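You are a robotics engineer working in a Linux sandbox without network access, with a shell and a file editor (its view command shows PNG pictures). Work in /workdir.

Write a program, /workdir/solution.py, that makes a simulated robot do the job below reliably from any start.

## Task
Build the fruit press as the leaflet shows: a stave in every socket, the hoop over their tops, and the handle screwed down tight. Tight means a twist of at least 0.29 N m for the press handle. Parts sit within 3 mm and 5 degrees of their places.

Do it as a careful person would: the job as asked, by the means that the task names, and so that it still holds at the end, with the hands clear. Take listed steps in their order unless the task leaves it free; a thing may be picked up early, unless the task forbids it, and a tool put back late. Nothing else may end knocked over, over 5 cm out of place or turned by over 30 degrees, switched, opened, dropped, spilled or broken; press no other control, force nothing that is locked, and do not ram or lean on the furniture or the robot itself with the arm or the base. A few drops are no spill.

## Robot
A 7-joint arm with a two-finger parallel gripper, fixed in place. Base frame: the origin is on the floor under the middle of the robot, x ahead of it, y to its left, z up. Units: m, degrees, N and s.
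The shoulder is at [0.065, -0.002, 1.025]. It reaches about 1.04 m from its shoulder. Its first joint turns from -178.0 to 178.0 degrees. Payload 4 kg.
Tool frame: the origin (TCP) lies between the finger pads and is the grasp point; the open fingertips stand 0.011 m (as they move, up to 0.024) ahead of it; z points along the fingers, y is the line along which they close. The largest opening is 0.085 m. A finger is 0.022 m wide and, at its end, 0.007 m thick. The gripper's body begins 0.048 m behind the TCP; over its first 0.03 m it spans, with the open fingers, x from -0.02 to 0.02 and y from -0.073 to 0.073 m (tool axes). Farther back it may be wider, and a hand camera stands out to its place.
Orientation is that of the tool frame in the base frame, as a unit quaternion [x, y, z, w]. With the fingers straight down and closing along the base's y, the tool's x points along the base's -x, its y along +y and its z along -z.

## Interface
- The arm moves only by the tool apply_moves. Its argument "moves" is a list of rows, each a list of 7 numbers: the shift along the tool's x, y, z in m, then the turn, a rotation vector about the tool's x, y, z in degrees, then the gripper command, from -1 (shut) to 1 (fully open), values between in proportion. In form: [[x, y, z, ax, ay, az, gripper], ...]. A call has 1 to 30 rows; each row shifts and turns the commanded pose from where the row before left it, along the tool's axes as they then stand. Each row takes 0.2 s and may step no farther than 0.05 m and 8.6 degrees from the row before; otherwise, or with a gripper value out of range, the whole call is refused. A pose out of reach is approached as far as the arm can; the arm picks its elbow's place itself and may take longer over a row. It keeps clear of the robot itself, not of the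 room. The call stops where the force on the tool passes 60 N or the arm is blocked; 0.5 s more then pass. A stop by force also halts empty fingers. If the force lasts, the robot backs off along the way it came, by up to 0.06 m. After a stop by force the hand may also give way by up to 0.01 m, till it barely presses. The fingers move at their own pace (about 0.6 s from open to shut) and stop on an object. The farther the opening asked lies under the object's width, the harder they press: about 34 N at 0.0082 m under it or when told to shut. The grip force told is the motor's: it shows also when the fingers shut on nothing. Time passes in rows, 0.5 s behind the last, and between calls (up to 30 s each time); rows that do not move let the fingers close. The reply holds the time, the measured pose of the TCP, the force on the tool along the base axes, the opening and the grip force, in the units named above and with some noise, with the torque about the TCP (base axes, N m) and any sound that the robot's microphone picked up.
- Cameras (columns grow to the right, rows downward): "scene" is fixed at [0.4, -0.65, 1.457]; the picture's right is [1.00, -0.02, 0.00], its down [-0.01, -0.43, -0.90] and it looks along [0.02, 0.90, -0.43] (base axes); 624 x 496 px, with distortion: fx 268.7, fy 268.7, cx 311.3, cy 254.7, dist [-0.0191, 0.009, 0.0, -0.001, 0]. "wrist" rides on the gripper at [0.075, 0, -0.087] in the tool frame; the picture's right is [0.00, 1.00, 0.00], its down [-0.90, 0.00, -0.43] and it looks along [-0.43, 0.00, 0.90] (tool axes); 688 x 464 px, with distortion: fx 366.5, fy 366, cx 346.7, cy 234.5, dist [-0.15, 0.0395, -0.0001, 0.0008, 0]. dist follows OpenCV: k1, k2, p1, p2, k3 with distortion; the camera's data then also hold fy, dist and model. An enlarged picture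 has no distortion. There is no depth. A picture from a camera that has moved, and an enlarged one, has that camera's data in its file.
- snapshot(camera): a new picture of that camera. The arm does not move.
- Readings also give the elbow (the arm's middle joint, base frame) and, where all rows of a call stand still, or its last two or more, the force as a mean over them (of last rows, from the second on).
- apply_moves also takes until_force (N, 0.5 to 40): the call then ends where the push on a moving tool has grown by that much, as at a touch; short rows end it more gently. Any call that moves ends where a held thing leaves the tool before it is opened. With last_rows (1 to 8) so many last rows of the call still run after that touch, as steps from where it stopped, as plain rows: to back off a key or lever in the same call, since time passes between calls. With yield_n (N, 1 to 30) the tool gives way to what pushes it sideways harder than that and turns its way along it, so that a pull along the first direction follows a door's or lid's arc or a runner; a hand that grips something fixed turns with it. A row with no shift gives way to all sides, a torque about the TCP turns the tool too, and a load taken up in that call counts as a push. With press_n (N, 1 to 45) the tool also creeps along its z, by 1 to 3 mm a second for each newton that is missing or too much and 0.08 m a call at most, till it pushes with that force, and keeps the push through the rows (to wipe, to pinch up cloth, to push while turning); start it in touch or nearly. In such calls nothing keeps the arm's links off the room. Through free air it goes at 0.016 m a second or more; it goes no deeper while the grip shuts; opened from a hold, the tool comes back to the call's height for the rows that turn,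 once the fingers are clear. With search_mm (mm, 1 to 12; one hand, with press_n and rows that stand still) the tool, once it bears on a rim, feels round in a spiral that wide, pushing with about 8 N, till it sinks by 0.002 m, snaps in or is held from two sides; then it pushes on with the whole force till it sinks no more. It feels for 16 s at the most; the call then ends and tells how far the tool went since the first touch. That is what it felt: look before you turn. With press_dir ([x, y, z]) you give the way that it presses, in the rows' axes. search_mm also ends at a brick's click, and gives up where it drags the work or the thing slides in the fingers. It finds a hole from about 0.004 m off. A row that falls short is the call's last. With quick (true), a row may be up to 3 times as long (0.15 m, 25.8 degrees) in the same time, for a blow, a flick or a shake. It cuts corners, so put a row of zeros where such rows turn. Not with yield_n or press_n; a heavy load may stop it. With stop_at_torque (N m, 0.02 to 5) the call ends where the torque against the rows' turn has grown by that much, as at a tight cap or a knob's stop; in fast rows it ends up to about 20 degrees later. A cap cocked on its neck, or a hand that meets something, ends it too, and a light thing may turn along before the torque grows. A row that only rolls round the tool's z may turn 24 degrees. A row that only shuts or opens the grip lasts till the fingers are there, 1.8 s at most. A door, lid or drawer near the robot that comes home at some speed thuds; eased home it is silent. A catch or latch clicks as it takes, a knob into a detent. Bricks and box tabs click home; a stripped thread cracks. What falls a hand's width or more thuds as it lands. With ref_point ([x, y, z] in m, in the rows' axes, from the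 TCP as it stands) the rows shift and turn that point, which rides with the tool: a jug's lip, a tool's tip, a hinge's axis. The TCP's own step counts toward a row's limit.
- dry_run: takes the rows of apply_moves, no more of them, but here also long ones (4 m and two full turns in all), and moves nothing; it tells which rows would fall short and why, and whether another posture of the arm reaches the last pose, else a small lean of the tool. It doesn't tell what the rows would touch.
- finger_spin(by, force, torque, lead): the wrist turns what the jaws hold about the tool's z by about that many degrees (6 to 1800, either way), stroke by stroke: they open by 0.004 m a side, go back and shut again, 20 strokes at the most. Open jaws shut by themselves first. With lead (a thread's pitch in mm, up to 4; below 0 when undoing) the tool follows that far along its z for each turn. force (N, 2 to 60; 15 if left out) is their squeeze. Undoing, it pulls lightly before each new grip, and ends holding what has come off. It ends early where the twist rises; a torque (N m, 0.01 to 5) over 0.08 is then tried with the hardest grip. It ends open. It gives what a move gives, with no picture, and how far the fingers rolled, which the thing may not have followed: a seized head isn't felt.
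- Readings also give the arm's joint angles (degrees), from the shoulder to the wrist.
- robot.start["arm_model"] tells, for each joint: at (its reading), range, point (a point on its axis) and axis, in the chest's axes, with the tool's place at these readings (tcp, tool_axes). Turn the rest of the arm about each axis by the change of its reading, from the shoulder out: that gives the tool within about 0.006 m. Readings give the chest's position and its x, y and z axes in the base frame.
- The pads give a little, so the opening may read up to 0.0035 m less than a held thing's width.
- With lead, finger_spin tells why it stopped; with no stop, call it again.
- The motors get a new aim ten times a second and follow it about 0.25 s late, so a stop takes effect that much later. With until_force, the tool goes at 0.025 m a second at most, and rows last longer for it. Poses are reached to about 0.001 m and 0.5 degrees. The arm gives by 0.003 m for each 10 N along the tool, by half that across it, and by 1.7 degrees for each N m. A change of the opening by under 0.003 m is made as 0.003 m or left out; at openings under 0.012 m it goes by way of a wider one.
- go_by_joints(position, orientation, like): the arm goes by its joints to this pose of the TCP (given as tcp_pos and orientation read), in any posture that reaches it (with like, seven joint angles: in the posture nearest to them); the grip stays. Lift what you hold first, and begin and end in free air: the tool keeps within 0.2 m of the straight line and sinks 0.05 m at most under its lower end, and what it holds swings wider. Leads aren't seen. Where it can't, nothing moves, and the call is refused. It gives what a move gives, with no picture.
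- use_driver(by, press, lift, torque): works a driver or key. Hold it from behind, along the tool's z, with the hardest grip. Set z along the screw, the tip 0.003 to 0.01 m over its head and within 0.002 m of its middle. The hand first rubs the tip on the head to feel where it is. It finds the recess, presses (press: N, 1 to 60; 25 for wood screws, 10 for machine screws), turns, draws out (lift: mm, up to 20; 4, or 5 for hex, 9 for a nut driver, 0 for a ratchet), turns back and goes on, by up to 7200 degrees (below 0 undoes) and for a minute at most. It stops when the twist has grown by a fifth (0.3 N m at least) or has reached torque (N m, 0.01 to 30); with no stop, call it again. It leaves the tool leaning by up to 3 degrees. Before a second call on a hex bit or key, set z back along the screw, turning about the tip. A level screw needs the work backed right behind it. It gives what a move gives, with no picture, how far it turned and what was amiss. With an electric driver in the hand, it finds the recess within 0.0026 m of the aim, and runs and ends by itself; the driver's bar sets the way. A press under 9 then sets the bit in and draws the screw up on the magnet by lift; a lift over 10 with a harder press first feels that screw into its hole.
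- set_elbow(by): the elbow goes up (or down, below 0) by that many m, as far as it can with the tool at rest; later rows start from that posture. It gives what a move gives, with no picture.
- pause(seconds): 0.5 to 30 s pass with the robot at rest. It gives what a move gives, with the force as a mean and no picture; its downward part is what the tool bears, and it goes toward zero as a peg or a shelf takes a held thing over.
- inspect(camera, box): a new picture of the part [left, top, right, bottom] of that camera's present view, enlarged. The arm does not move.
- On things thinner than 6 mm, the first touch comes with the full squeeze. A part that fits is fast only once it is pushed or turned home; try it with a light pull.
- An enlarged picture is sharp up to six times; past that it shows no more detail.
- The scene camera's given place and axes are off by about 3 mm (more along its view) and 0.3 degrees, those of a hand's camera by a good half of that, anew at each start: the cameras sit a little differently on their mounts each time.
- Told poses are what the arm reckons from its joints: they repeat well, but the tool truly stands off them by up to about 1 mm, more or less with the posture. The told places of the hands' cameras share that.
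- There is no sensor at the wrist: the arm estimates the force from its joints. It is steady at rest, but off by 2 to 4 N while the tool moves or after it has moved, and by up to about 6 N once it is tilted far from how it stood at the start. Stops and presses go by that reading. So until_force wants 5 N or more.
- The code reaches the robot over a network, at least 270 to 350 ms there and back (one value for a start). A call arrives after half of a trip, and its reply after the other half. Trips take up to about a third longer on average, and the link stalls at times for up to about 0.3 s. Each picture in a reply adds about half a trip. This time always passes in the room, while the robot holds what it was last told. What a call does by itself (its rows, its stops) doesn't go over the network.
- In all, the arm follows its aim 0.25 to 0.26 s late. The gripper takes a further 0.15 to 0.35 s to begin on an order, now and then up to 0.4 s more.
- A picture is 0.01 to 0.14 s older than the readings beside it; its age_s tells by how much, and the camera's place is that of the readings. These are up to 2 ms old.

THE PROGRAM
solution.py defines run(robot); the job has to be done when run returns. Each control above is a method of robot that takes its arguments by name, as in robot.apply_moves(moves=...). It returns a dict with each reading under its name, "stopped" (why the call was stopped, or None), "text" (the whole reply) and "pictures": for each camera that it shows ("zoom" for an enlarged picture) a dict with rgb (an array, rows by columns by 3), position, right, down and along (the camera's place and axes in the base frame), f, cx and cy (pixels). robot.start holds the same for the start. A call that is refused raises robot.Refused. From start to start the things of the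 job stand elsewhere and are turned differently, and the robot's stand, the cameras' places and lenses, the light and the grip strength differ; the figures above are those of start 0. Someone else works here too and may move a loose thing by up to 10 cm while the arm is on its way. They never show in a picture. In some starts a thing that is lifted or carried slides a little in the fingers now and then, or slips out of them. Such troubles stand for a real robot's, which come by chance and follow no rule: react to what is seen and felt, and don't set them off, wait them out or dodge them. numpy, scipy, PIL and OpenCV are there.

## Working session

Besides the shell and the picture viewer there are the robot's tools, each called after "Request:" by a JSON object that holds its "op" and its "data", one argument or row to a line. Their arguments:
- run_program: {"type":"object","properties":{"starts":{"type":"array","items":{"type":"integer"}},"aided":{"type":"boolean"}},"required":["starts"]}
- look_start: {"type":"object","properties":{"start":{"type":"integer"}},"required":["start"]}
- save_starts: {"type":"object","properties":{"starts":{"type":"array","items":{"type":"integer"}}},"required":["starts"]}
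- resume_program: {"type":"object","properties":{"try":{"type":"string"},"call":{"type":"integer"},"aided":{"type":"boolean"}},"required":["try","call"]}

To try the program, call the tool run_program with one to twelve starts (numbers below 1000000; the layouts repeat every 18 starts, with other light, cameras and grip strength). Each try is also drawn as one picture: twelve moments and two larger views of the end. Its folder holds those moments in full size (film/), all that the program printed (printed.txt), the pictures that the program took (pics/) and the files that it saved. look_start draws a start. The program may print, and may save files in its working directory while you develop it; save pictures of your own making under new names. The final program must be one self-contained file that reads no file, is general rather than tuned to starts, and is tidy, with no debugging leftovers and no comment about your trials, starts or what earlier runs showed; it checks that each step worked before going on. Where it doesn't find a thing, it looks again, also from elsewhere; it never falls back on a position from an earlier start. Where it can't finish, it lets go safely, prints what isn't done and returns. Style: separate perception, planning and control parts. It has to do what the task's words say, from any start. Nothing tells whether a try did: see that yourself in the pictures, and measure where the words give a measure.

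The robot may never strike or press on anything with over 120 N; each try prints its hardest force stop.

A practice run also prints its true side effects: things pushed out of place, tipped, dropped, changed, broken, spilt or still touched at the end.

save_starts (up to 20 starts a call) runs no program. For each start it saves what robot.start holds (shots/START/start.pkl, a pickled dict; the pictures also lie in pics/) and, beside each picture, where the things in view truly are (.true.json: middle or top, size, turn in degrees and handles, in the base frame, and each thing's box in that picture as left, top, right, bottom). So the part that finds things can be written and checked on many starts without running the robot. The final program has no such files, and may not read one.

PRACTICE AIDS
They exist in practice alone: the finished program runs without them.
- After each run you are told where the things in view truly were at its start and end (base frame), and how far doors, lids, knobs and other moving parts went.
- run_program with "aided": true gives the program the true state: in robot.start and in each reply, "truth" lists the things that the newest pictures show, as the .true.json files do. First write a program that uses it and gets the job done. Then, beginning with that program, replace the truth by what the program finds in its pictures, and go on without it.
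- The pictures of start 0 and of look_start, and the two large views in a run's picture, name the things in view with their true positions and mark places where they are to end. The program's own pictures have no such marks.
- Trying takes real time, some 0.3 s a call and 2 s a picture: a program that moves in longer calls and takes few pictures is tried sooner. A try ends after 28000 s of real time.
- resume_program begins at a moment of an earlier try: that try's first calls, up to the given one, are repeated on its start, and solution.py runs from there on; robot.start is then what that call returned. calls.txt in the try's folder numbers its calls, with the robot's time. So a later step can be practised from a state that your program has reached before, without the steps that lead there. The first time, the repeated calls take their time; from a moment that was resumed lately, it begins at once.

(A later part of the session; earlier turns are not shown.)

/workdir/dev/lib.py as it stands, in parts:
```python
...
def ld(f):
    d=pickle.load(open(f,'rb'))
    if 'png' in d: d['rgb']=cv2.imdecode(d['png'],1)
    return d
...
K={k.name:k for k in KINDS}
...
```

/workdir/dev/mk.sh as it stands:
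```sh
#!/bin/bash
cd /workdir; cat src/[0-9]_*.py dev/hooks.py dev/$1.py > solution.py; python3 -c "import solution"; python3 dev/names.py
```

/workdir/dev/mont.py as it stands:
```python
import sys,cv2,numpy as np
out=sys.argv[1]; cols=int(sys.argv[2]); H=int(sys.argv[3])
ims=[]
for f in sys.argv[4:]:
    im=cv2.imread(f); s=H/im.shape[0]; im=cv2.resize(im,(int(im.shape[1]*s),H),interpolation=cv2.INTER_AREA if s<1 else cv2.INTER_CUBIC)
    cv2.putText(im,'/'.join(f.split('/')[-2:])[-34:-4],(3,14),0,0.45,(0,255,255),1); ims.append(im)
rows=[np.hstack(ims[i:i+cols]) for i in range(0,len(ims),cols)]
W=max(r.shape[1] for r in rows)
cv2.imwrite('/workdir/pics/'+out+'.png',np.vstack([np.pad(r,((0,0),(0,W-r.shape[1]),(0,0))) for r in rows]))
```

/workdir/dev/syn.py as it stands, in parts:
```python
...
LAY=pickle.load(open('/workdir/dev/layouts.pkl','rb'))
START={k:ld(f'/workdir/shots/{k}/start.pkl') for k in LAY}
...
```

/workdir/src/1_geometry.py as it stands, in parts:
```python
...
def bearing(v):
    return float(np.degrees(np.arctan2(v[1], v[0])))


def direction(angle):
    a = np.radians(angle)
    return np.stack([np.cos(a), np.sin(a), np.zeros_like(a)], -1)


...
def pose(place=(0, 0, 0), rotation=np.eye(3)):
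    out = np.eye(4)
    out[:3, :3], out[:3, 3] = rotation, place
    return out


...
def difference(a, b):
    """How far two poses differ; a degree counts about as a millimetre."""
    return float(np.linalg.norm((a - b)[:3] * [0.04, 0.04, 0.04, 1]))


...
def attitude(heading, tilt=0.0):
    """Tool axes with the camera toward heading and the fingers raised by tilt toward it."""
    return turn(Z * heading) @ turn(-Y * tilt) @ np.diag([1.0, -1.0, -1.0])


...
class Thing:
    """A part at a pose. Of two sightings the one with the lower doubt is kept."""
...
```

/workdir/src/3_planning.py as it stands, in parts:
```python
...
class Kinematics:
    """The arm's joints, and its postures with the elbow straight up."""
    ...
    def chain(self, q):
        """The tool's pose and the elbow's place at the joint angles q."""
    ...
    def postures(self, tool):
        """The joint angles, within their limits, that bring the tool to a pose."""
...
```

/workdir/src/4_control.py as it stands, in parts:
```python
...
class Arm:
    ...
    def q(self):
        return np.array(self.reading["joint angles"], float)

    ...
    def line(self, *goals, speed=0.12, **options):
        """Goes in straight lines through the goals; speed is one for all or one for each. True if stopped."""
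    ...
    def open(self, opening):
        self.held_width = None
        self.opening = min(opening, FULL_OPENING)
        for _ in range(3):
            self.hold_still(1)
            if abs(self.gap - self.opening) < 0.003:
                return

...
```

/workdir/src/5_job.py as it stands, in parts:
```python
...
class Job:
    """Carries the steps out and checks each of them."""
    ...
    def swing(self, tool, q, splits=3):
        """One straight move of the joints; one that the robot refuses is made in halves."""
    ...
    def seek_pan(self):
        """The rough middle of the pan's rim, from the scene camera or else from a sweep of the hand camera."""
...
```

```bash
cd /workdir; grep -h "refused" runs/*/log.txt | wc -l; grep "refused" runs/*/log.txt | cut -c1-150 | awk -F: '{c[$1]++; if(c[$1]<=3) print}' | head -50; grep -h -i "Refused" runs/*/printed.txt runs/*/log.txt | grep -v "\] refused" | cut -c1-300 | sort | uniq -c | head; cat > dev/t.py <<'EOF'
exec(open('/workdir/dev/syn.py').read())
for k in range(18):
    s=LAY[k]; kin=Kinematics(START[k]); d=s['pan'][:3,3]-kin.shoulder
    st=[Thing(K[n],f).middle-kin.shoulder for n,f,_ in s['loose']]
    mx=0; mn=0
    for f in glob.glob('/workdir/runs/*/trace.txt'):
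        n=int(f.split('start')[1].split('/')[0].split('_')[0]) if 'start' in f else -1
        if n%18==k:
            for l in open(f):
                if 'go_by_joints' in l:
                    q0=float(l.rsplit('[',1)[1].split(',')[0]); mx=max(mx,q0); mn=min(mn,q0)
    print(k,f'pan {np.hypot(*d[:2]):.3f} {bearing(d):.0f} table {bearing(s["leaflet"][:3,0]):.0f} bearings {min(map(bearing,st)):.0f} {max(map(bearing,st)):.0f} q0 reached {mn} {mx} scene',np.round(START[k]['pictures']['scene']['position'],2),kin.shoulder)
EOF
python3 dev/t.py
```

```text
110
runs/017_start1/log.txt:[111 260s] refused it found no way there; nothing moved
runs/017_start1/log.txt:[111 260s] refused it found no way there; nothing moved
runs/017_start1/log.txt:[111 260s] refused it found no way there; nothing moved
runs/017_start2/log.txt:[95 213s] refused it found no way there; nothing moved
runs/017_start2/log.txt:[95 213s] refused it found no way there; nothing moved
runs/017_start2/log.txt:[95 213s] refused it found no way there; nothing moved
runs/017_start3/log.txt:[117 259s] refused it found no way there; nothing moved
runs/017_start3/log.txt:[117 259s] refused it found no way there; nothing moved
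runs/017_start3/log.txt:[117 259s] refused it found no way there; nothing moved
runs/018_start2/log.txt:[0 0s] up 0 refused it found no way there; nothing moved [ 53.6   39.88   0.   118.48  53.35  61.03  22.74] [0.41 0.1  0.86]
runs/018_start2/log.txt:[0 0s] up 0.01 refused it found no way there; nothing moved [ 53.6   38.45   0.   118.31  52.65  62.    24.2 ] [0.41 0.1  0.87
runs/018_start2/log.txt:[0 0s] up 0.02 refused it found no way there; nothing moved [ 53.6   37.04   0.   118.09  51.98  62.99  25.66] [0.41 0.1  0.88
runs/019_start9/log.txt:[21 38s] refused it found no way there; nothing moved
runs/019_start9/log.txt:[22 40s] refused it found no way there; nothing moved
runs/019_start9/log.txt:[22 40s] refused it found no way there; nothing moved
runs/027_start18/log.txt:[380 906s] refused [ 109.87   37.25    0.     90.86   30.28   77.28 -138.76]
runs/027_start18/log.txt:[381 908s] refused [ 113.52   32.91    0.     75.57   28.13   96.02 -132.02]
runs/027_start19/log.txt:[815 1811s] refused [ 102.69   29.52    0.    106.16   27.52   73.35 -147.56]
runs/027_start19/log.txt:[815 1811s] refused [ 106.49   23.82    0.     90.79   24.56   93.66 -141.11]
runs/027_start19/log.txt:[872 1979s] refused [ 108.63   39.66    0.     99.8    29.5    80.62 -154.04]
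      1 [0 0s] up 0 refused it found no way there; nothing moved [ 53.6   39.88   0.   118.48  53.35  61.03  22.74] [0.41 0.1  0.86]
      1 [0 0s] up 0.01 refused it found no way there; nothing moved [ 53.6   38.45   0.   118.31  52.65  62.    24.2 ] [0.41 0.1  0.87]
      1 [0 0s] up 0.02 refused it found no way there; nothing moved [ 53.6   37.04   0.   118.09  51.98  62.99  25.66] [0.41 0.1  0.88]
      1 [0 0s] up 0.04 refused it found no way there; nothing moved [ 53.6   34.29   0.   117.49  50.7   65.09  28.57] [0.41 0.1  0.9 ]
      1 [0 0s] up 0.06 refused it found no way there; nothing moved [ 53.6   31.64   0.   116.71  49.54  67.29  31.45] [0.41 0.1  0.92]
      1 [0 0s] up 0.1 refused it found no way there; nothing moved [ 53.6   26.7    0.   114.59  47.57  71.97  37.1 ] [0.41 0.1  0.96]
      1 [0 0s] up 0.15 refused it found no way there; nothing moved [ 53.6   21.32   0.   110.94  45.82  78.17  43.9 ] [0.41 0.1  1.01]
      1 [2 224s] back refused it found no way there; nothing moved [ 35.5  12.5   1.9 110.8  41.2  25.7 -60. ] [0.55 0.22 1.03]
0 pan 0.640 32 table 51 bearings 4 81 q0 reached -32.5 102.6 scene [ 0.4  -0.65  1.46] [0.06 0.   1.02]
1 pan 0.579 35 table 32 bearings -8 83 q0 reached -68.8 97.2 scene [ 0.22 -0.65  1.46] [0.06 0.   1.02]
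2 pan 0.533 1 table 5 bearings -47 48 q0 reached -80.1 75.9 scene [0.22 0.65 1.46] [ 0.06 -0.    1.02]
3 pan 0.584 1 table 5 bearings -44 50 q0 reached -69.5 69.0 scene [ 0.4  -0.65  1.46] [ 0.06 -0.    1.02]
4 pan 0.568 2 table -4 bearings -36 47 q0 reached -69.2 67.0 scene [0.05 0.5  1.46] [0.06 0.   1.02]
5 pan 0.597 -19 table 4 bearings -56 26 q0 reached -69.7 46.5 scene [ 0.4  -0.5   1.46] [ 0.06 -0.    1.02]
6 pan 0.610 13 table 4 bearings -29 53 q0 reached -69.4 79.3 scene [0.4  0.5  1.46] [0.06 0.   1.02]
7 pan 0.591 -5 table 2 bearings -49 39 q0 reached -61.9 66.5 scene [0.22 0.65 1.46] [0.06 0.   1.02]
8 pan 0.629 16 table 42 bearings -11 60 q0 reached -36.4 78.8 scene [0.22 0.5  1.46] [ 0.06 -0.    1.02]
9 pan 0.551 37 table 54 bearings 1 89 q0 reached -22.4 98.8 scene [0.22 0.65 1.46] [ 0.06 -0.    1.02]
10 pan 0.525 4 table 2 bearings -42 47 q0 reached -75.0 76.1 scene [0.22 0.65 1.3 ] [0.06 0.   1.02]
11 pan 0.616 53 table 49 bearings 3 95 q0 reached 0 103.2 scene [0.4  0.65 1.46] [0.06 0.   1.02]
12 pan 0.639 45 table 53 bearings 0 85 q0 reached -4.8 98.3 scene [0.22 0.5  1.46] [0.06 0.   1.02]
13 pan 0.616 -0 table 6 bearings -40 42 q0 reached -48.1 68.7 scene [ 0.05 -0.5   1.46] [ 0.06 -0.    1.02]
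14 pan 0.570 -62 table -43 bearings -99 -10 q0 reached -95.4 17.7 scene [ 0.4  -0.5   1.46] [ 0.06 -0.    1.02]
15 pan 0.554 50 table 43 bearings 7 90 q0 reached -11.5 101.5 scene [0.22 0.65 1.46] [ 0.06 -0.    1.02]
16 pan 0.596 2 table -10 bearings -44 46 q0 reached -51.6 65.4 scene [ 0.05 -0.5   1.46] [0.06 0.   1.02]
17 pan 0.565 -5 table 4 bearings -49 46 q0 reached -63.1 66.8 scene [0.05 0.5  1.46] [ 0.06 -0.    1.02]
```

```bash
cd /workdir; grep "refused \[" runs/*/log.txt | sed 's/log.txt//' | cut -c6-120 | awk '{k=$1$4$5$6; if(!(k in s)){s[k]=1; print}}' | head -30; grep -B6 "380 906s\] refused" runs/027_start18/log.txt | cut -c1-200; for s in 18 19; do grep go_by runs/027_start$s/trace.txt | awk -F'[' '{print $NF, $2}' | sort -n | tail -3; done
```

```text
027_start18/:[380 906s] refused [ 109.87   37.25    0.     90.86   30.28   77.28 -138.76]
027_start18/:[381 908s] refused [ 113.52   32.91    0.     75.57   28.13   96.02 -132.02]
027_start19/:[815 1811s] refused [ 102.69   29.52    0.    106.16   27.52   73.35 -147.56]
027_start19/:[815 1811s] refused [ 106.49   23.82    0.     90.79   24.56   93.66 -141.11]
027_start19/:[872 1979s] refused [ 108.63   39.66    0.     99.8    29.5    80.62 -154.04]
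027_start19/:[873 1983s] refused [ 102.89   29.52    0.    106.15 -152.47  -73.35   32.45]
027_start19/:[873 1983s] refused [  95.02    3.39    0.     92.27  -15.47   76.89 -111.4 ]
027_start19/:[929 2157s] refused [ 103.01   29.58    0.    106.03   27.56   73.38 -147.47]
027_start19/:[930 2159s] refused [ 106.81   23.9     0.     90.67   24.6    93.67 -141.03]
027_start19/:[985 2322s] refused [ 108.71   39.71    0.     99.69   29.55   80.65 -153.97]
027_start19/:[987 2330s] refused [ 102.98   29.58    0.    106.03 -152.44  -73.38   32.53]
027_start19/:[1045 2498s] refused [ 102.82   29.53    0.    106.15   27.53   73.35 -147.55]
027_start19/:[1045 2498s] refused [ 106.62   23.83    0.     90.78   24.56   93.66 -141.1 ]
027_start19/:[1045 2498s] refused [  96.     1.4    0.   102.3   23.8   77.2 -145.4]
027_start19/:[1047 2505s] refused [  93.93   13.8     0.    116.36   24.99   74.13 -144.57]
027_start19/:[1199 2942s] refused [ 102.98   29.56    0.    106.08   27.54   73.37 -147.5 ]
027_start19/:[1200 2945s] refused [ 106.78   23.87    0.     90.72   24.58   93.67 -141.06]
027_start19/:[1317 3261s] refused [ 102.94   29.55    0.    106.09   27.54   73.36 -147.51]
027_start19/:[1318 3263s] refused [ 106.73   23.86    0.     90.73   24.58   93.66 -141.07]
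027_start19/:[1375 3431s] refused [ 108.65   39.68    0.     99.76   29.52   80.63 -154.02]
027_start19/:[1375 3431s] refused [ 102.92   29.54    0.    106.11 -152.46  -73.36   32.48]
027_start19/:[1375 3431s] refused [  96.7    5.8    0.    96.3   23.    83.8 -148.2]
027_start19/:[1432 3604s] refused [ 102.64   29.5     0.    106.2    27.51   73.34 -147.58]
027_start19/:[1432 3604s] refused [ 106.43   23.8     0.     90.83   24.55   93.66 -141.14]
027_start19/:[1489 3770s] refused [ 108.46   39.63    0.     99.86   29.48   80.6  -154.09]
027_start19/:[1491 3777s] refused [ 102.72   29.49    0.    106.21 -152.49  -73.34   32.41]
027_start19/:[1547 3945s] refused [ 103.04   29.61    0.    105.98   27.57   73.39 -147.44]
027_start19/:[1548 3947s] refused [ 106.84   23.93    0.     90.62   24.61   93.67 -140.99]
027_start19/:[1607 4129s] refused [ 108.52   39.67    0.     99.77   29.51   80.63 -154.03]
027_start19/:[1608 4133s] refused [ 102.78   29.54    0.    106.12 -152.47  -73.36   32.47]
[365 857s]   missing ['stave']
[373 881s] examine [168. 396. 771.] ['stave']
[377 889s]   split [ 34.9  33.   -1.3  75.6 -27.6  95.8 131.6] [ 109.87   37.25    0.     90.86   30.28   77.28 -138.76]
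[378 898s]   split [72.  35.1 -1.  83.2  1.6 86.5 -3.4] [ 109.87   37.25    0.     90.86   30.28   77.28 -138.76]
[379 902s]   split [ 91.3  36.1   0.3  87.   15.6  81.8 -70.3] [ 109.87   37.25    0.     90.86   30.28   77.28 -138.76]
[380 906s]   split [ 100.7   36.8    0.5   88.8   22.8   79.6 -103.9] [ 109.87   37.25    0.     90.86   30.28   77.28 -138.76]
[380 906s] refused [ 109.87   37.25    0.     90.86   30.28   77.28 -138.76]
91.3, 36.1, 0.3, 87.0, 15.6, 81.8, -70.3] 0.1344, 0.3886, 0.9221] 
100.7, 36.8, 0.5, 88.8, 22.8, 79.6, -103.9] 0.1061, 0.4045, 0.9186] 
102.6, 36.3, 1.2, 87.1, 23.1, 81.6, -106.9] 0.0979, 0.4105, 0.9322] 
97.0, 30.0, -1.5, 98.4, -19.9, 44.9, -104.0] -0.0886, 0.4849, 0.8982] 
97.2, 29.8, -2.3, 100.0, -41.1, 24.3, -81.8] -0.1218, 0.5839, 0.9371] 
97.2, 29.9, -1.4, 98.6, -20.0, 44.5, -103.8] -0.0902, 0.4845, 0.8982] 
```

```bash
cd /workdir/runs; python3 ../dev/mont.py m 2 480 028_start54/film/00_0s.png 028_start65/film/00_0s.png 028_start55/film/00_0s.png 026_start50/film/00_0s.png
```

```text
(no output)
```

View /workdir/pics/m.png

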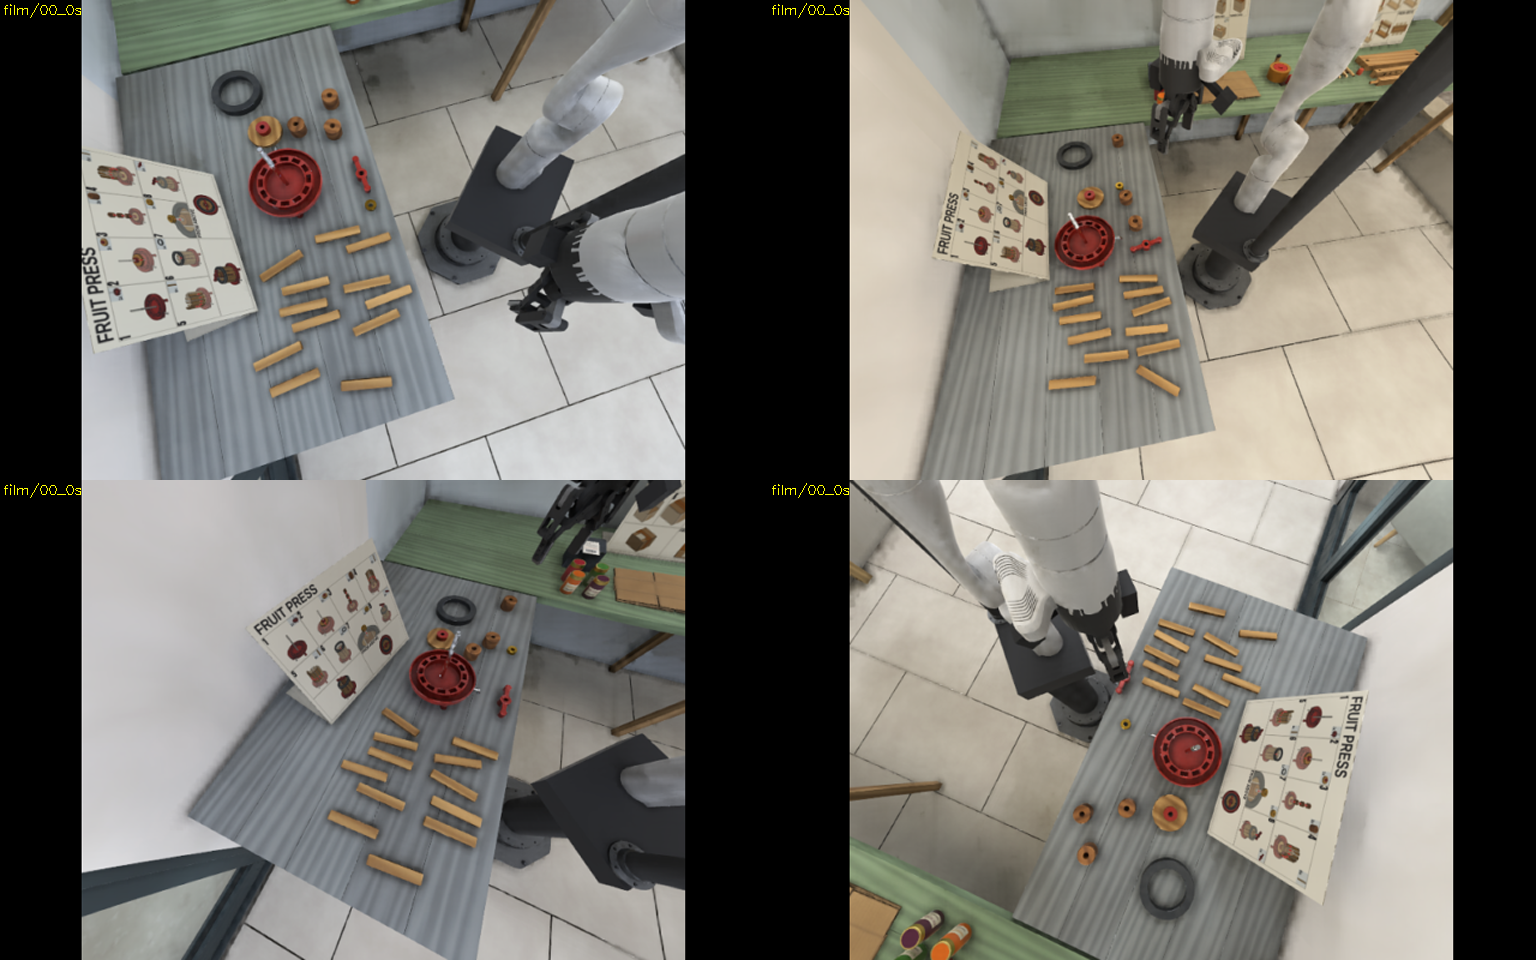

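```bash
cd /workdir; cat > dev/x3.py <<'EOF'
def run(robot):
    job=Job(robot); kin=job.kin
    sg=-1 if bearing(job.seek_pan())<0 else 1
    for out,h,tilt in ((0.45,-0.1,30),(0.62,-0.12,30),(0.78,-0.14,30),(0.9,-0.14,30)):
        res=[]
        for a in (80,92,96,100,104,108,112,116):
            a*=sg
            tool=pose(kin.shoulder+direction(a)*out+Z*h,attitude(a,tilt)); q=kin.postures(tool)[0]
            try: job.swing(tool,q,1); res.append(f'{a}:{job.arm.q[0]:.0f}/{job.arm.q[2]:.0f}/{1000*difference(job.arm.tool,tool):.0f}')
            except robot.Refused as e:
                res.append(f'{a}:R {e}')
                try:
                    job.arm.line(tool,speed=0.06); res.append(f'line {job.arm.q.round()} {1000*difference(job.arm.tool,tool):.0f} {job.arm.reading.get("stopped")}')
                except Exception as e: res.append(repr(e))
                break
            except Setback as e: res.append(f'{a}:stopped'); break
        print(out,q[[1,3]].round(),*res)
EOF
bash dev/mk.sh x3
```

```text
(no output)
```

Request:
{"op": "run_program", "data": {
  "starts": [1,11,14]
}}

```text
start 1: the program crashed; ended at 1 s after 1 calls; force stops 0; side effects: none; picture: runs/029_start1/film.png
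truly, at the start (base frame, m): fruit press pan middle [0.525, 0.324, 0.843], turned -47.0 degrees; pressing plate middle [0.704, 0.23, 0.755], turned -53.0 degrees; pressing block middle [0.623, 0.079, 0.758], turned 71.0 degrees; pressing block middle [0.602, 0.171, 0.758], turned 115.0 degrees; pressing block middle [0.763, -0.1, 0.758], turned 70.0 degrees; thrust collar middle [0.564, 0.026, 0.746], turned -23.0 degrees; oak stave middle [0.306, 0.345, 0.746], turned -45.0 degrees; oak stave middle [0.293, 0.407, 0.746], turned -31.0 degrees; oak stave middle [0.243, 0.449, 0.746], turned -54.0 degrees; oak stave middle [0.186, 0.475, 0.746], turned -48.0 degrees; oak stave middle [0.153, 0.511, 0.746], turned -45.0 degrees; oak stave middle [0.134, 0.66, 0.746], turned -40.0 degrees; oak stave middle [0.458, 0.501, 0.746], turned -61.0 degrees; oak stave middle [0.408, 0.539, 0.746], turned -38.0 degrees; oak stave middle [0.369, 0.571, 0.746], turned -44.0 degrees; oak stave middle [0.364, 0.647, 0.746], turned -40.0 degrees
truly, at the end (base frame, m): fruit press pan middle [0.525, 0.324, 0.843], turned -47.0 degrees; pressing plate middle [0.704, 0.23, 0.755], turned -53.0 degrees; pressing block middle [0.623, 0.079, 0.758], turned 71.0 degrees; pressing block middle [0.602, 0.171, 0.758], turned 115.0 degrees; pressing block middle [0.763, -0.1, 0.758], turned 70.0 degrees; thrust collar middle [0.564, 0.026, 0.746], turned -23.0 degrees; oak stave middle [0.306, 0.345, 0.746], turned -45.0 degrees; oak stave middle [0.293, 0.407, 0.746], turned -31.0 degrees; oak stave middle [0.243, 0.449, 0.746], turned -54.0 degrees; oak stave middle [0.186, 0.475, 0.746], turned -48.0 degrees; oak stave middle [0.153, 0.511, 0.746], turned -45.0 degrees; oak stave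 middle [0.134, 0.66, 0.746], turned -40.0 degrees; oak stave middle [0.458, 0.501, 0.746], turned -61.0 degrees; oak stave middle [0.408, 0.539, 0.746], turned -38.0 degrees; oak stave middle [0.369, 0.571, 0.746], turned -44.0 degrees; oak stave middle [0.364, 0.647, 0.746], turned -40.0 degrees
Traceback (most recent call last):
  File "solution.py", line 2469, in run
    tool=pose(kin.shoulder+direction(a)*out+Z*h,attitude(a,tilt)); q=kin.postures(tool)[0]
                                                                     ~~~~~~~~~~~~~~~~~~^^^
IndexError: list index out of range

start 11: the program crashed; ended at 1 s after 1 calls; force stops 0; side effects: none; picture: runs/029_start11/film.png
truly, at the start (base frame, m): fruit press pan middle [0.418, 0.487, 0.843], turned -46.0 degrees; pressing plate middle [0.562, 0.333, 0.755], turned -168.0 degrees; pressing block middle [0.445, 0.259, 0.758], turned -87.0 degrees; pressing block middle [0.345, 0.33, 0.758], turned 151.0 degrees; pressing block middle [0.669, 0.033, 0.758], turned -90.0 degrees; thrust collar middle [0.508, 0.222, 0.746], turned 41.0 degrees; oak stave middle [0.215, 0.487, 0.746], turned -53.0 degrees; oak stave middle [0.175, 0.514, 0.746], turned -45.0 degrees; oak stave middle [0.127, 0.536, 0.746], turned -35.0 degrees; oak stave middle [0.101, 0.599, 0.746], turned -49.0 degrees; oak stave middle [0.045, 0.618, 0.746], turned -43.0 degrees; oak stave middle [0.0, 0.686, 0.746], turned -82.0 degrees; oak stave middle [0.36, 0.632, 0.746], turned -47.0 degrees; oak stave middle [0.332, 0.668, 0.746], turned -41.0 degrees; oak stave middle [0.283, 0.688, 0.746], turned -46.0 degrees; oak stave middle [0.226, 0.711, 0.746], turned -42.0 degrees
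truly, at the end (base frame, m): fruit press pan middle [0.418, 0.487, 0.843], turned -46.0 degrees; pressing plate middle [0.562, 0.333, 0.755], turned -168.0 degrees; pressing block middle [0.445, 0.259, 0.758], turned -87.0 degrees; pressing block middle [0.345, 0.33, 0.758], turned 151.0 degrees; pressing block middle [0.669, 0.033, 0.758], turned -90.0 degrees; thrust collar middle [0.508, 0.222, 0.746], turned 41.0 degrees; oak stave middle [0.215, 0.487, 0.746], turned -53.0 degrees; oak stave middle [0.175, 0.514, 0.746], turned -45.0 degrees; oak stave middle [0.127, 0.536, 0.746], turned -35.0 degrees; oak stave middle [0.101, 0.599, 0.746], turned -49.0 degrees; oak stave middle [0.045, 0.618, 0.746], turned -43.0 degrees; oak stave middle [0.0, 0.686, 0.746], turned -82.0 degrees; oak stave middle [0.36, 0.632, 0.746], turned -47.0 degrees; oak stave middle [0.332, 0.668, 0.746], turned -41.0 degrees; oak stave middle [0.283, 0.688, 0.746], turned -46.0 degrees; oak stave middle [0.226, 0.711, 0.746], turned -42.0 degrees
Traceback (most recent call last):
  File "solution.py", line 2469, in run
    tool=pose(kin.shoulder+direction(a)*out+Z*h,attitude(a,tilt)); q=kin.postures(tool)[0]
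                                                                     ~~~~~~~~~~~~~~~~~~^^^
IndexError: list index out of range

start 14: the program crashed; ended at 1 s after 1 calls; force stops 0; side effects: none; picture: runs/029_start14/film.png
truly, at the start (base frame, m): fruit press pan middle [0.322, -0.493, 0.843], turned -137.0 degrees; pressing plate middle [0.218, -0.646, 0.755], turned 129.0 degrees; pressing block middle [0.11, -0.584, 0.758], turned -45.0 degrees; pressing block middle [-0.038, -0.656, 0.758], turned -90.0 degrees; pressing block middle [-0.012, -0.55, 0.758], turned -177.0 degrees; thrust collar middle [0.195, -0.353, 0.746], turned -35.0 degrees; oak stave middle [0.342, -0.286, 0.746], turned -136.0 degrees; oak stave middle [0.365, -0.234, 0.746], turned -139.0 degrees; oak stave middle [0.386, -0.188, 0.746], turned -140.0 degrees; oak stave middle [0.436, -0.153, 0.746], turned -143.0 degrees; oak stave middle [0.47, -0.115, 0.746], turned -133.0 degrees; oak stave middle [0.593, -0.094, 0.746], turned -127.0 degrees; oak stave middle [0.433, -0.398, 0.746], turned -136.0 degrees; oak stave middle [0.478, -0.371, 0.746], turned -141.0 degrees; oak stave middle [0.584, -0.371, 0.746], turned -135.0 degrees; oak stave middle [0.56, -0.288, 0.746], turned -132.0 degrees
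truly, at the end (base frame, m): fruit press pan middle [0.322, -0.493, 0.843], turned -137.0 degrees; pressing plate middle [0.218, -0.646, 0.755], turned 129.0 degrees; pressing block middle [0.11, -0.584, 0.758], turned -45.0 degrees; pressing block middle [-0.038, -0.656, 0.758], turned -90.0 degrees; pressing block middle [-0.012, -0.55, 0.758], turned -177.0 degrees; thrust collar middle [0.195, -0.353, 0.746], turned -35.0 degrees; oak stave middle [0.342, -0.286, 0.746], turned -136.0 degrees; oak stave middle [0.365, -0.234, 0.746], turned -139.0 degrees; oak stave middle [0.386, -0.188, 0.746], turned -140.0 degrees; oak stave middle [0.436, -0.153, 0.746], turned -143.0 degrees; oak stave middle [0.47, -0.115, 0.746], turned -133.0 degrees; oak stave middle [0.593, -0.094, 0.746], turned -127.0 degrees; oak stave middle [0.433, -0.398, 0.746], turned -136.0 degrees; oak stave middle [0.478, -0.371, 0.746], turned -141.0 degrees; oak stave middle [0.584, -0.371, 0.746], turned -135.0 degrees; oak stave middle [0.56, -0.288, 0.746], turned -132.0 degrees
Traceback (most recent call last):
  File "solution.py", line 2469, in run
    tool=pose(kin.shoulder+direction(a)*out+Z*h,attitude(a,tilt)); q=kin.postures(tool)[0]
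                                                                     ~~~~~~~~~~~~~~~~~~^^^
IndexError: list index out of range
```

```bash
cd /workdir; sed -i 's/attitude(a,tilt)/attitude(a-45*sg,tilt)/; s/(0.9,-0.14,30)/(0.84,-0.12,35)/' dev/x3.py; bash dev/mk.sh x3; cat > dev/t.py <<'EOF'
exec(open('/workdir/dev/lib.py').read())
kin=Kinematics(ld('/workdir/shots/1/start.pkl')); print(kin.upper,kin.fore,kin.hand)
for out,h,tilt in ((0.45,-0.1,30),(0.62,-0.12,30),(0.78,-0.14,30),(0.84,-0.12,35)):
    for sg in (1,-1):
        a=100*sg; print(kin.postures(pose(kin.shoulder+direction(a)*out+Z*h,attitude(a-45*sg,tilt))))
EOF
python3 dev/t.py
```

```text
0.42078766616905494 0.3143657901235438 0.30950003231017603
[array([117.81,  19.66,   0.  , 116.9 ,  45.99,  38.2 , -98.45]), array([ 117.81,   19.66,    0.  ,  116.9 , -134.01,  -38.2 ,   81.55])]
[array([-117.81,   19.66,    0.  ,  116.9 ,  -45.99,   38.2 ,   98.45]), array([-117.81,   19.66,    0.  ,  116.9 ,  134.01,  -38.2 ,  -81.55])]
[array([112.1 ,  38.88,   0.  ,  85.95,  37.07,  44.15, -81.69]), array([ 112.1 ,   38.88,    0.  ,   85.95, -142.93,  -44.15,   98.31])]
[array([-112.1 ,   38.88,    0.  ,   85.95,  -37.07,   44.15,   81.69]), array([-112.1 ,   38.88,    0.  ,   85.95,  142.93,  -44.15,  -98.31])]
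[array([109.27,  62.27,   0.  ,  40.17,  27.41,  61.85, -64.03]), array([ 109.27,   62.27,    0.  ,   40.17, -152.59,  -61.85,  115.97])]
[array([-109.27,   62.27,    0.  ,   40.17,  -27.41,   61.85,   64.03]), array([-109.27,   62.27,    0.  ,   40.17,  152.59,  -61.85, -115.97])]
[]
[]
```

```bash
cd /workdir; cat > dev/x3.py <<'EOF'
def run(robot):
    job=Job(robot); kin=job.kin
    sg=-1 if bearing(job.seek_pan())<0 else 1
    for rest in ((20,0,116,46,38,-98),(39,0,86,37,44,-82),(50,0,64,32,52,-72),(62,0,40,27,62,-64),(70,0,25,25,68,-60)):
        res=[]
        for a in (80,92,96,100,104,108,112,116,120):
            q=np.r_[a,rest]*[sg,1,1,1,sg,1,sg]*1.0; tool=kin.chain(q)[0]
            try: job.swing(tool,q,1); res.append(f'{a}:{job.arm.q[0]:.0f}/{job.arm.q[2]:.0f}/{1000*difference(job.arm.tool,tool):.0f}')
            except robot.Refused as e:
                res.append(f'{a}:R')
                try:
                    job.arm.line(tool,speed=0.06); res.append(f'line {job.arm.q[:3].round()} {1000*difference(job.arm.tool,tool):.0f} {job.arm.reading.get("stopped")}')
                except Exception as e: res.append(repr(e))
                break
            except Setback as e: res.append(f'{a}:stopped'); break
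        print(rest,tool[2,3].round(2),*res)
EOF
bash dev/mk.sh x3
```

```text
(no output)
```

Request:
{"op": "run_program", "data": {
  "starts": [11,14]
}}

```text
start 11: the program ran to its end; ended at 73 s after 44 calls; force stops 0; side effects: none; picture: runs/030_start11/film.png
truly, at the start (base frame, m): fruit press pan middle [0.418, 0.487, 0.843], turned -46.0 degrees; pressing plate middle [0.562, 0.333, 0.755], turned -168.0 degrees; pressing block middle [0.445, 0.259, 0.758], turned -87.0 degrees; pressing block middle [0.345, 0.33, 0.758], turned 151.0 degrees; pressing block middle [0.669, 0.033, 0.758], turned -90.0 degrees; thrust collar middle [0.508, 0.222, 0.746], turned 41.0 degrees; oak stave middle [0.215, 0.487, 0.746], turned -53.0 degrees; oak stave middle [0.175, 0.514, 0.746], turned -45.0 degrees; oak stave middle [0.127, 0.536, 0.746], turned -35.0 degrees; oak stave middle [0.101, 0.599, 0.746], turned -49.0 degrees; oak stave middle [0.045, 0.618, 0.746], turned -43.0 degrees; oak stave middle [0.0, 0.686, 0.746], turned -82.0 degrees; oak stave middle [0.36, 0.632, 0.746], turned -47.0 degrees; oak stave middle [0.332, 0.668, 0.746], turned -41.0 degrees; oak stave middle [0.283, 0.688, 0.746], turned -46.0 degrees; oak stave middle [0.226, 0.711, 0.746], turned -42.0 degrees
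truly, at the end (base frame, m): fruit press pan middle [0.418, 0.487, 0.843], turned -46.0 degrees; pressing plate middle [0.562, 0.333, 0.755], turned -168.0 degrees; pressing block middle [0.445, 0.259, 0.758], turned -87.0 degrees; pressing block middle [0.345, 0.33, 0.758], turned 151.0 degrees; pressing block middle [0.669, 0.033, 0.758], turned -90.0 degrees; thrust collar middle [0.508, 0.222, 0.746], turned 41.0 degrees; oak stave middle [0.215, 0.487, 0.746], turned -53.0 degrees; oak stave middle [0.175, 0.514, 0.746], turned -45.0 degrees; oak stave middle [0.127, 0.536, 0.746], turned -35.0 degrees; oak stave middle [0.101, 0.599, 0.746], turned -49.0 degrees; oak stave middle [0.045, 0.618, 0.746], turned -43.0 degrees; oak stave middle [0.0, 0.686, 0.746], turned -82.0 degrees; oak stave middle [0.36, 0.632, 0.746], turned -47.0 degrees; oak stave middle [0.332, 0.668, 0.746], turned -41.0 degrees; oak stave middle [0.283, 0.688, 0.746], turned -46.0 degrees; oak stave middle [0.226, 0.711, 0.746], turned -42.0 degrees
(20, 0, 116, 46, 38, -98) 0.93 80:80/0/1 92:92/-1/1 96:R line [94. 20. -2.] 1 None
(39, 0, 86, 37, 44, -82) 0.9 80:80/0/0 92:92/0/0 96:96/-0/1 100:100/0/1 104:103/-1/1 108:R line [107.  39.  -2.] 0 None
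(50, 0, 64, 32, 52, -72) 0.9 80:80/1/1 92:91/-1/1 96:96/1/1 100:100/-0/1 104:104/-1/1 108:108/0/1 112:R line [110.  50.  -3.] 0 None
(62, 0, 40, 27, 62, -64) 0.89 80:80/1/1 92:92/0/1 96:96/-0/0 100:100/-0/1 104:104/-1/0 108:108/-1/1 112:R line [109.  63. -11.] 1 None
(70, 0, 25, 25, 68, -60) 0.87 80:80/-0/0 92:92/-0/1 96:96/-0/1 100:100/-1/1 104:104/-1/1 108:108/-1/1 112:R line [108.  71. -19.] 0 None

start 14: the program ran to its end; ended at 78 s after 46 calls; force stops 0; side effects: none; picture: runs/030_start14/film.png
truly, at the start (base frame, m): fruit press pan middle [0.322, -0.493, 0.843], turned -137.0 degrees; pressing plate middle [0.218, -0.646, 0.755], turned 129.0 degrees; pressing block middle [0.11, -0.584, 0.758], turned -45.0 degrees; pressing block middle [-0.038, -0.656, 0.758], turned -90.0 degrees; pressing block middle [-0.012, -0.55, 0.758], turned -177.0 degrees; thrust collar middle [0.195, -0.353, 0.746], turned -35.0 degrees; oak stave middle [0.342, -0.286, 0.746], turned -136.0 degrees; oak stave middle [0.365, -0.234, 0.746], turned -139.0 degrees; oak stave middle [0.386, -0.188, 0.746], turned -140.0 degrees; oak stave middle [0.436, -0.153, 0.746], turned -143.0 degrees; oak stave middle [0.47, -0.115, 0.746], turned -133.0 degrees; oak stave middle [0.593, -0.094, 0.746], turned -127.0 degrees; oak stave middle [0.433, -0.398, 0.746], turned -136.0 degrees; oak stave middle [0.478, -0.371, 0.746], turned -141.0 degrees; oak stave middle [0.584, -0.371, 0.746], turned -135.0 degrees; oak stave middle [0.56, -0.288, 0.746], turned -132.0 degrees
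truly, at the end (base frame, m): fruit press pan middle [0.322, -0.493, 0.843], turned -137.0 degrees; pressing plate middle [0.218, -0.646, 0.755], turned 129.0 degrees; pressing block middle [0.11, -0.584, 0.758], turned -45.0 degrees; pressing block middle [-0.038, -0.656, 0.758], turned -90.0 degrees; pressing block middle [-0.012, -0.55, 0.758], turned -177.0 degrees; thrust collar middle [0.195, -0.353, 0.746], turned -35.0 degrees; oak stave middle [0.342, -0.286, 0.746], turned -136.0 degrees; oak stave middle [0.365, -0.234, 0.746], turned -139.0 degrees; oak stave middle [0.386, -0.188, 0.746], turned -140.0 degrees; oak stave middle [0.436, -0.153, 0.746], turned -143.0 degrees; oak stave middle [0.47, -0.115, 0.746], turned -133.0 degrees; oak stave middle [0.593, -0.094, 0.746], turned -127.0 degrees; oak stave middle [0.433, -0.398, 0.746], turned -136.0 degrees; oak stave middle [0.478, -0.371, 0.746], turned -141.0 degrees; oak stave middle [0.584, -0.371, 0.746], turned -135.0 degrees; oak stave middle [0.56, -0.288, 0.746], turned -132.0 degrees
(20, 0, 116, 46, 38, -98) 0.93 80:-80/0/0 92:-91/1/0 96:-94/3/0 100:-99/2/1 104:-104/0/1 108:-107/2/1 112:-112/1/1 116:-114/3/0 120:-121/-1/0
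(39, 0, 86, 37, 44, -82) 0.9 80:-81/-1/1 92:-92/-0/1 96:-96/1/0 100:-100/-0/0 104:-104/0/1 108:-108/-0/1 112:-112/1/0 116:-116/0/1 120:-120/1/0
(50, 0, 64, 32, 52, -72) 0.9 80:-81/-2/1 92:-92/0/1 96:-96/1/0 100:-99/2/1 104:-104/-0/1 108:-108/0/1 112:-112/1/1 116:-115/2/1 120:-120/1/1
(62, 0, 40, 27, 62, -64) 0.89 80:-81/-2/2 92:-92/-1/1 96:-96/-0/1 100:-100/0/1 104:-104/0/1 108:-108/1/1 112:-112/2/0 116:-116/2/1 120:-119/2/1
(70, 0, 25, 25, 68, -60) 0.87 80:-80/-2/1 92:-92/-2/2 96:-96/-1/1 100:-100/-1/1 104:-104/-1/1 108:-108/-1/1 112:-112/-0/1 116:-116/-0/1 120:-120/0/1
```

```bash
cd /workdir; grep -n "def calibrate" -A24 src/2_perception.py; grep -n "def remount" -A10 src/2_perception.py; grep -n "def spot_pan" -A22 src/2_perception.py
```

```text
345:def calibrate(views, frame):
346-    """The hand camera's mounting error and the pan's pose, from pictures taken from several sides."""
347-    x = np.zeros(10 + 6 * len(views))
348-    spread = np.r_[10, 10, 10, 5, [1.5] * 3, [0.15] * 3, ([0.15] * 3 + [0.04] * 3) * len(views)] * 1.5
349-
350-    def misfit(v, matches):
351-        errors = []
352-        for view, edges, wobble in zip(views, matches, v[10:].reshape(-1, 6)):
353-            view.remount(v[4:10] + wobble)
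354-            errors.append(edges.misfit(view, moved_pan(frame, v)))
355-        return np.concatenate(errors)
356-
357-    own = [fit_pan(view, frame, 0.006, spread=(10, 10, 10, 5))[0] for view in views]
358-    matches = [match_pan(view, seen, 3, view.hidden()) for view, seen in zip(views, own)]
359-    for tolerance in (20, 5, 1.2):
360-        x = solve(lambda v: misfit(v, matches), x, spread, tolerance)
361-    return x[4:10], moved_pan(frame, x)
362-
363-
364-def face_spout(views, frame, in_front=()):
365-    """Turns the pan's pose by whole socket steps so that its x points away from the steel spout."""
366-    angles = np.arange(SOCKETS) * 360 / SOCKETS
367-    scores = []
368-    for view in views:
369-        hidden, row = view.hidden([*(apply(frame, piece) for piece in PAN_PIECES), *in_front]), []
23:    def remount(self, mount):
24-        camera = told_camera(self.picture) @ pose(mount[:3] * MM, turn(mount[3:]))
25-        self.place, self.axes = camera[:3, 3], camera[:3, :3]
26-
27-    def _ideal(self, points):
28-        local = (np.asarray(points) - self.place) @ self.axes
29-        return local[..., :2] / np.maximum(local[..., 2:], 0.004)
30-
31-    def _to_pixels(self, xy):
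32-        k1, k2, p1, p2, k3 = self.dist
33-        x, y = xy[..., 0], xy[..., 1]
283:def spot_pan(view):
284-    """The rough middle of the pan's rim, from the largest round red patch and its apparent size."""
285-    best = None
286-    red = cv2.morphologyEx(view.colour_mask("red").astype(np.uint8), cv2.MORPH_CLOSE, np.ones((3, 3), np.uint8))
287-    for patch, border in blobs(red, 300):
288-        rays = unit(view.on_level(border, view.place[2] - 1.0) - view.place)
289-        sight = unit(rays.mean(0))
290-        across = rays @ unit(np.cross(sight, Z + X * 1e-6))
291-        middle = view.place + sight * 2 * PAN_RADIUS / np.ptp(across)
292-        _, length, width, _ = footprint(view, border, middle[2])
293-        if width > 0.15 and length < 0.32 and np.hypot(*middle[:2]) < 1.1 and 0.5 < middle[2] < 1.0:
294-            if best is None or patch.sum() > best[0]:
295-                best = patch.sum(), middle
296-    return None if best is None else best[1]
297-
298-
299-def match_pan(view, frame, reach, hidden):
300-    points, outward = pan_edges()
301-    return find_edges(view, "paint", frame, points, level_normals(view, frame, points, outward), reach, hidden)
302-
303-
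304-def moved_pan(frame, x):
305-    return pose(frame[:3, 3] + x[:3] * MM, turn(Z * x[3]) @ frame[:3, :3])
```

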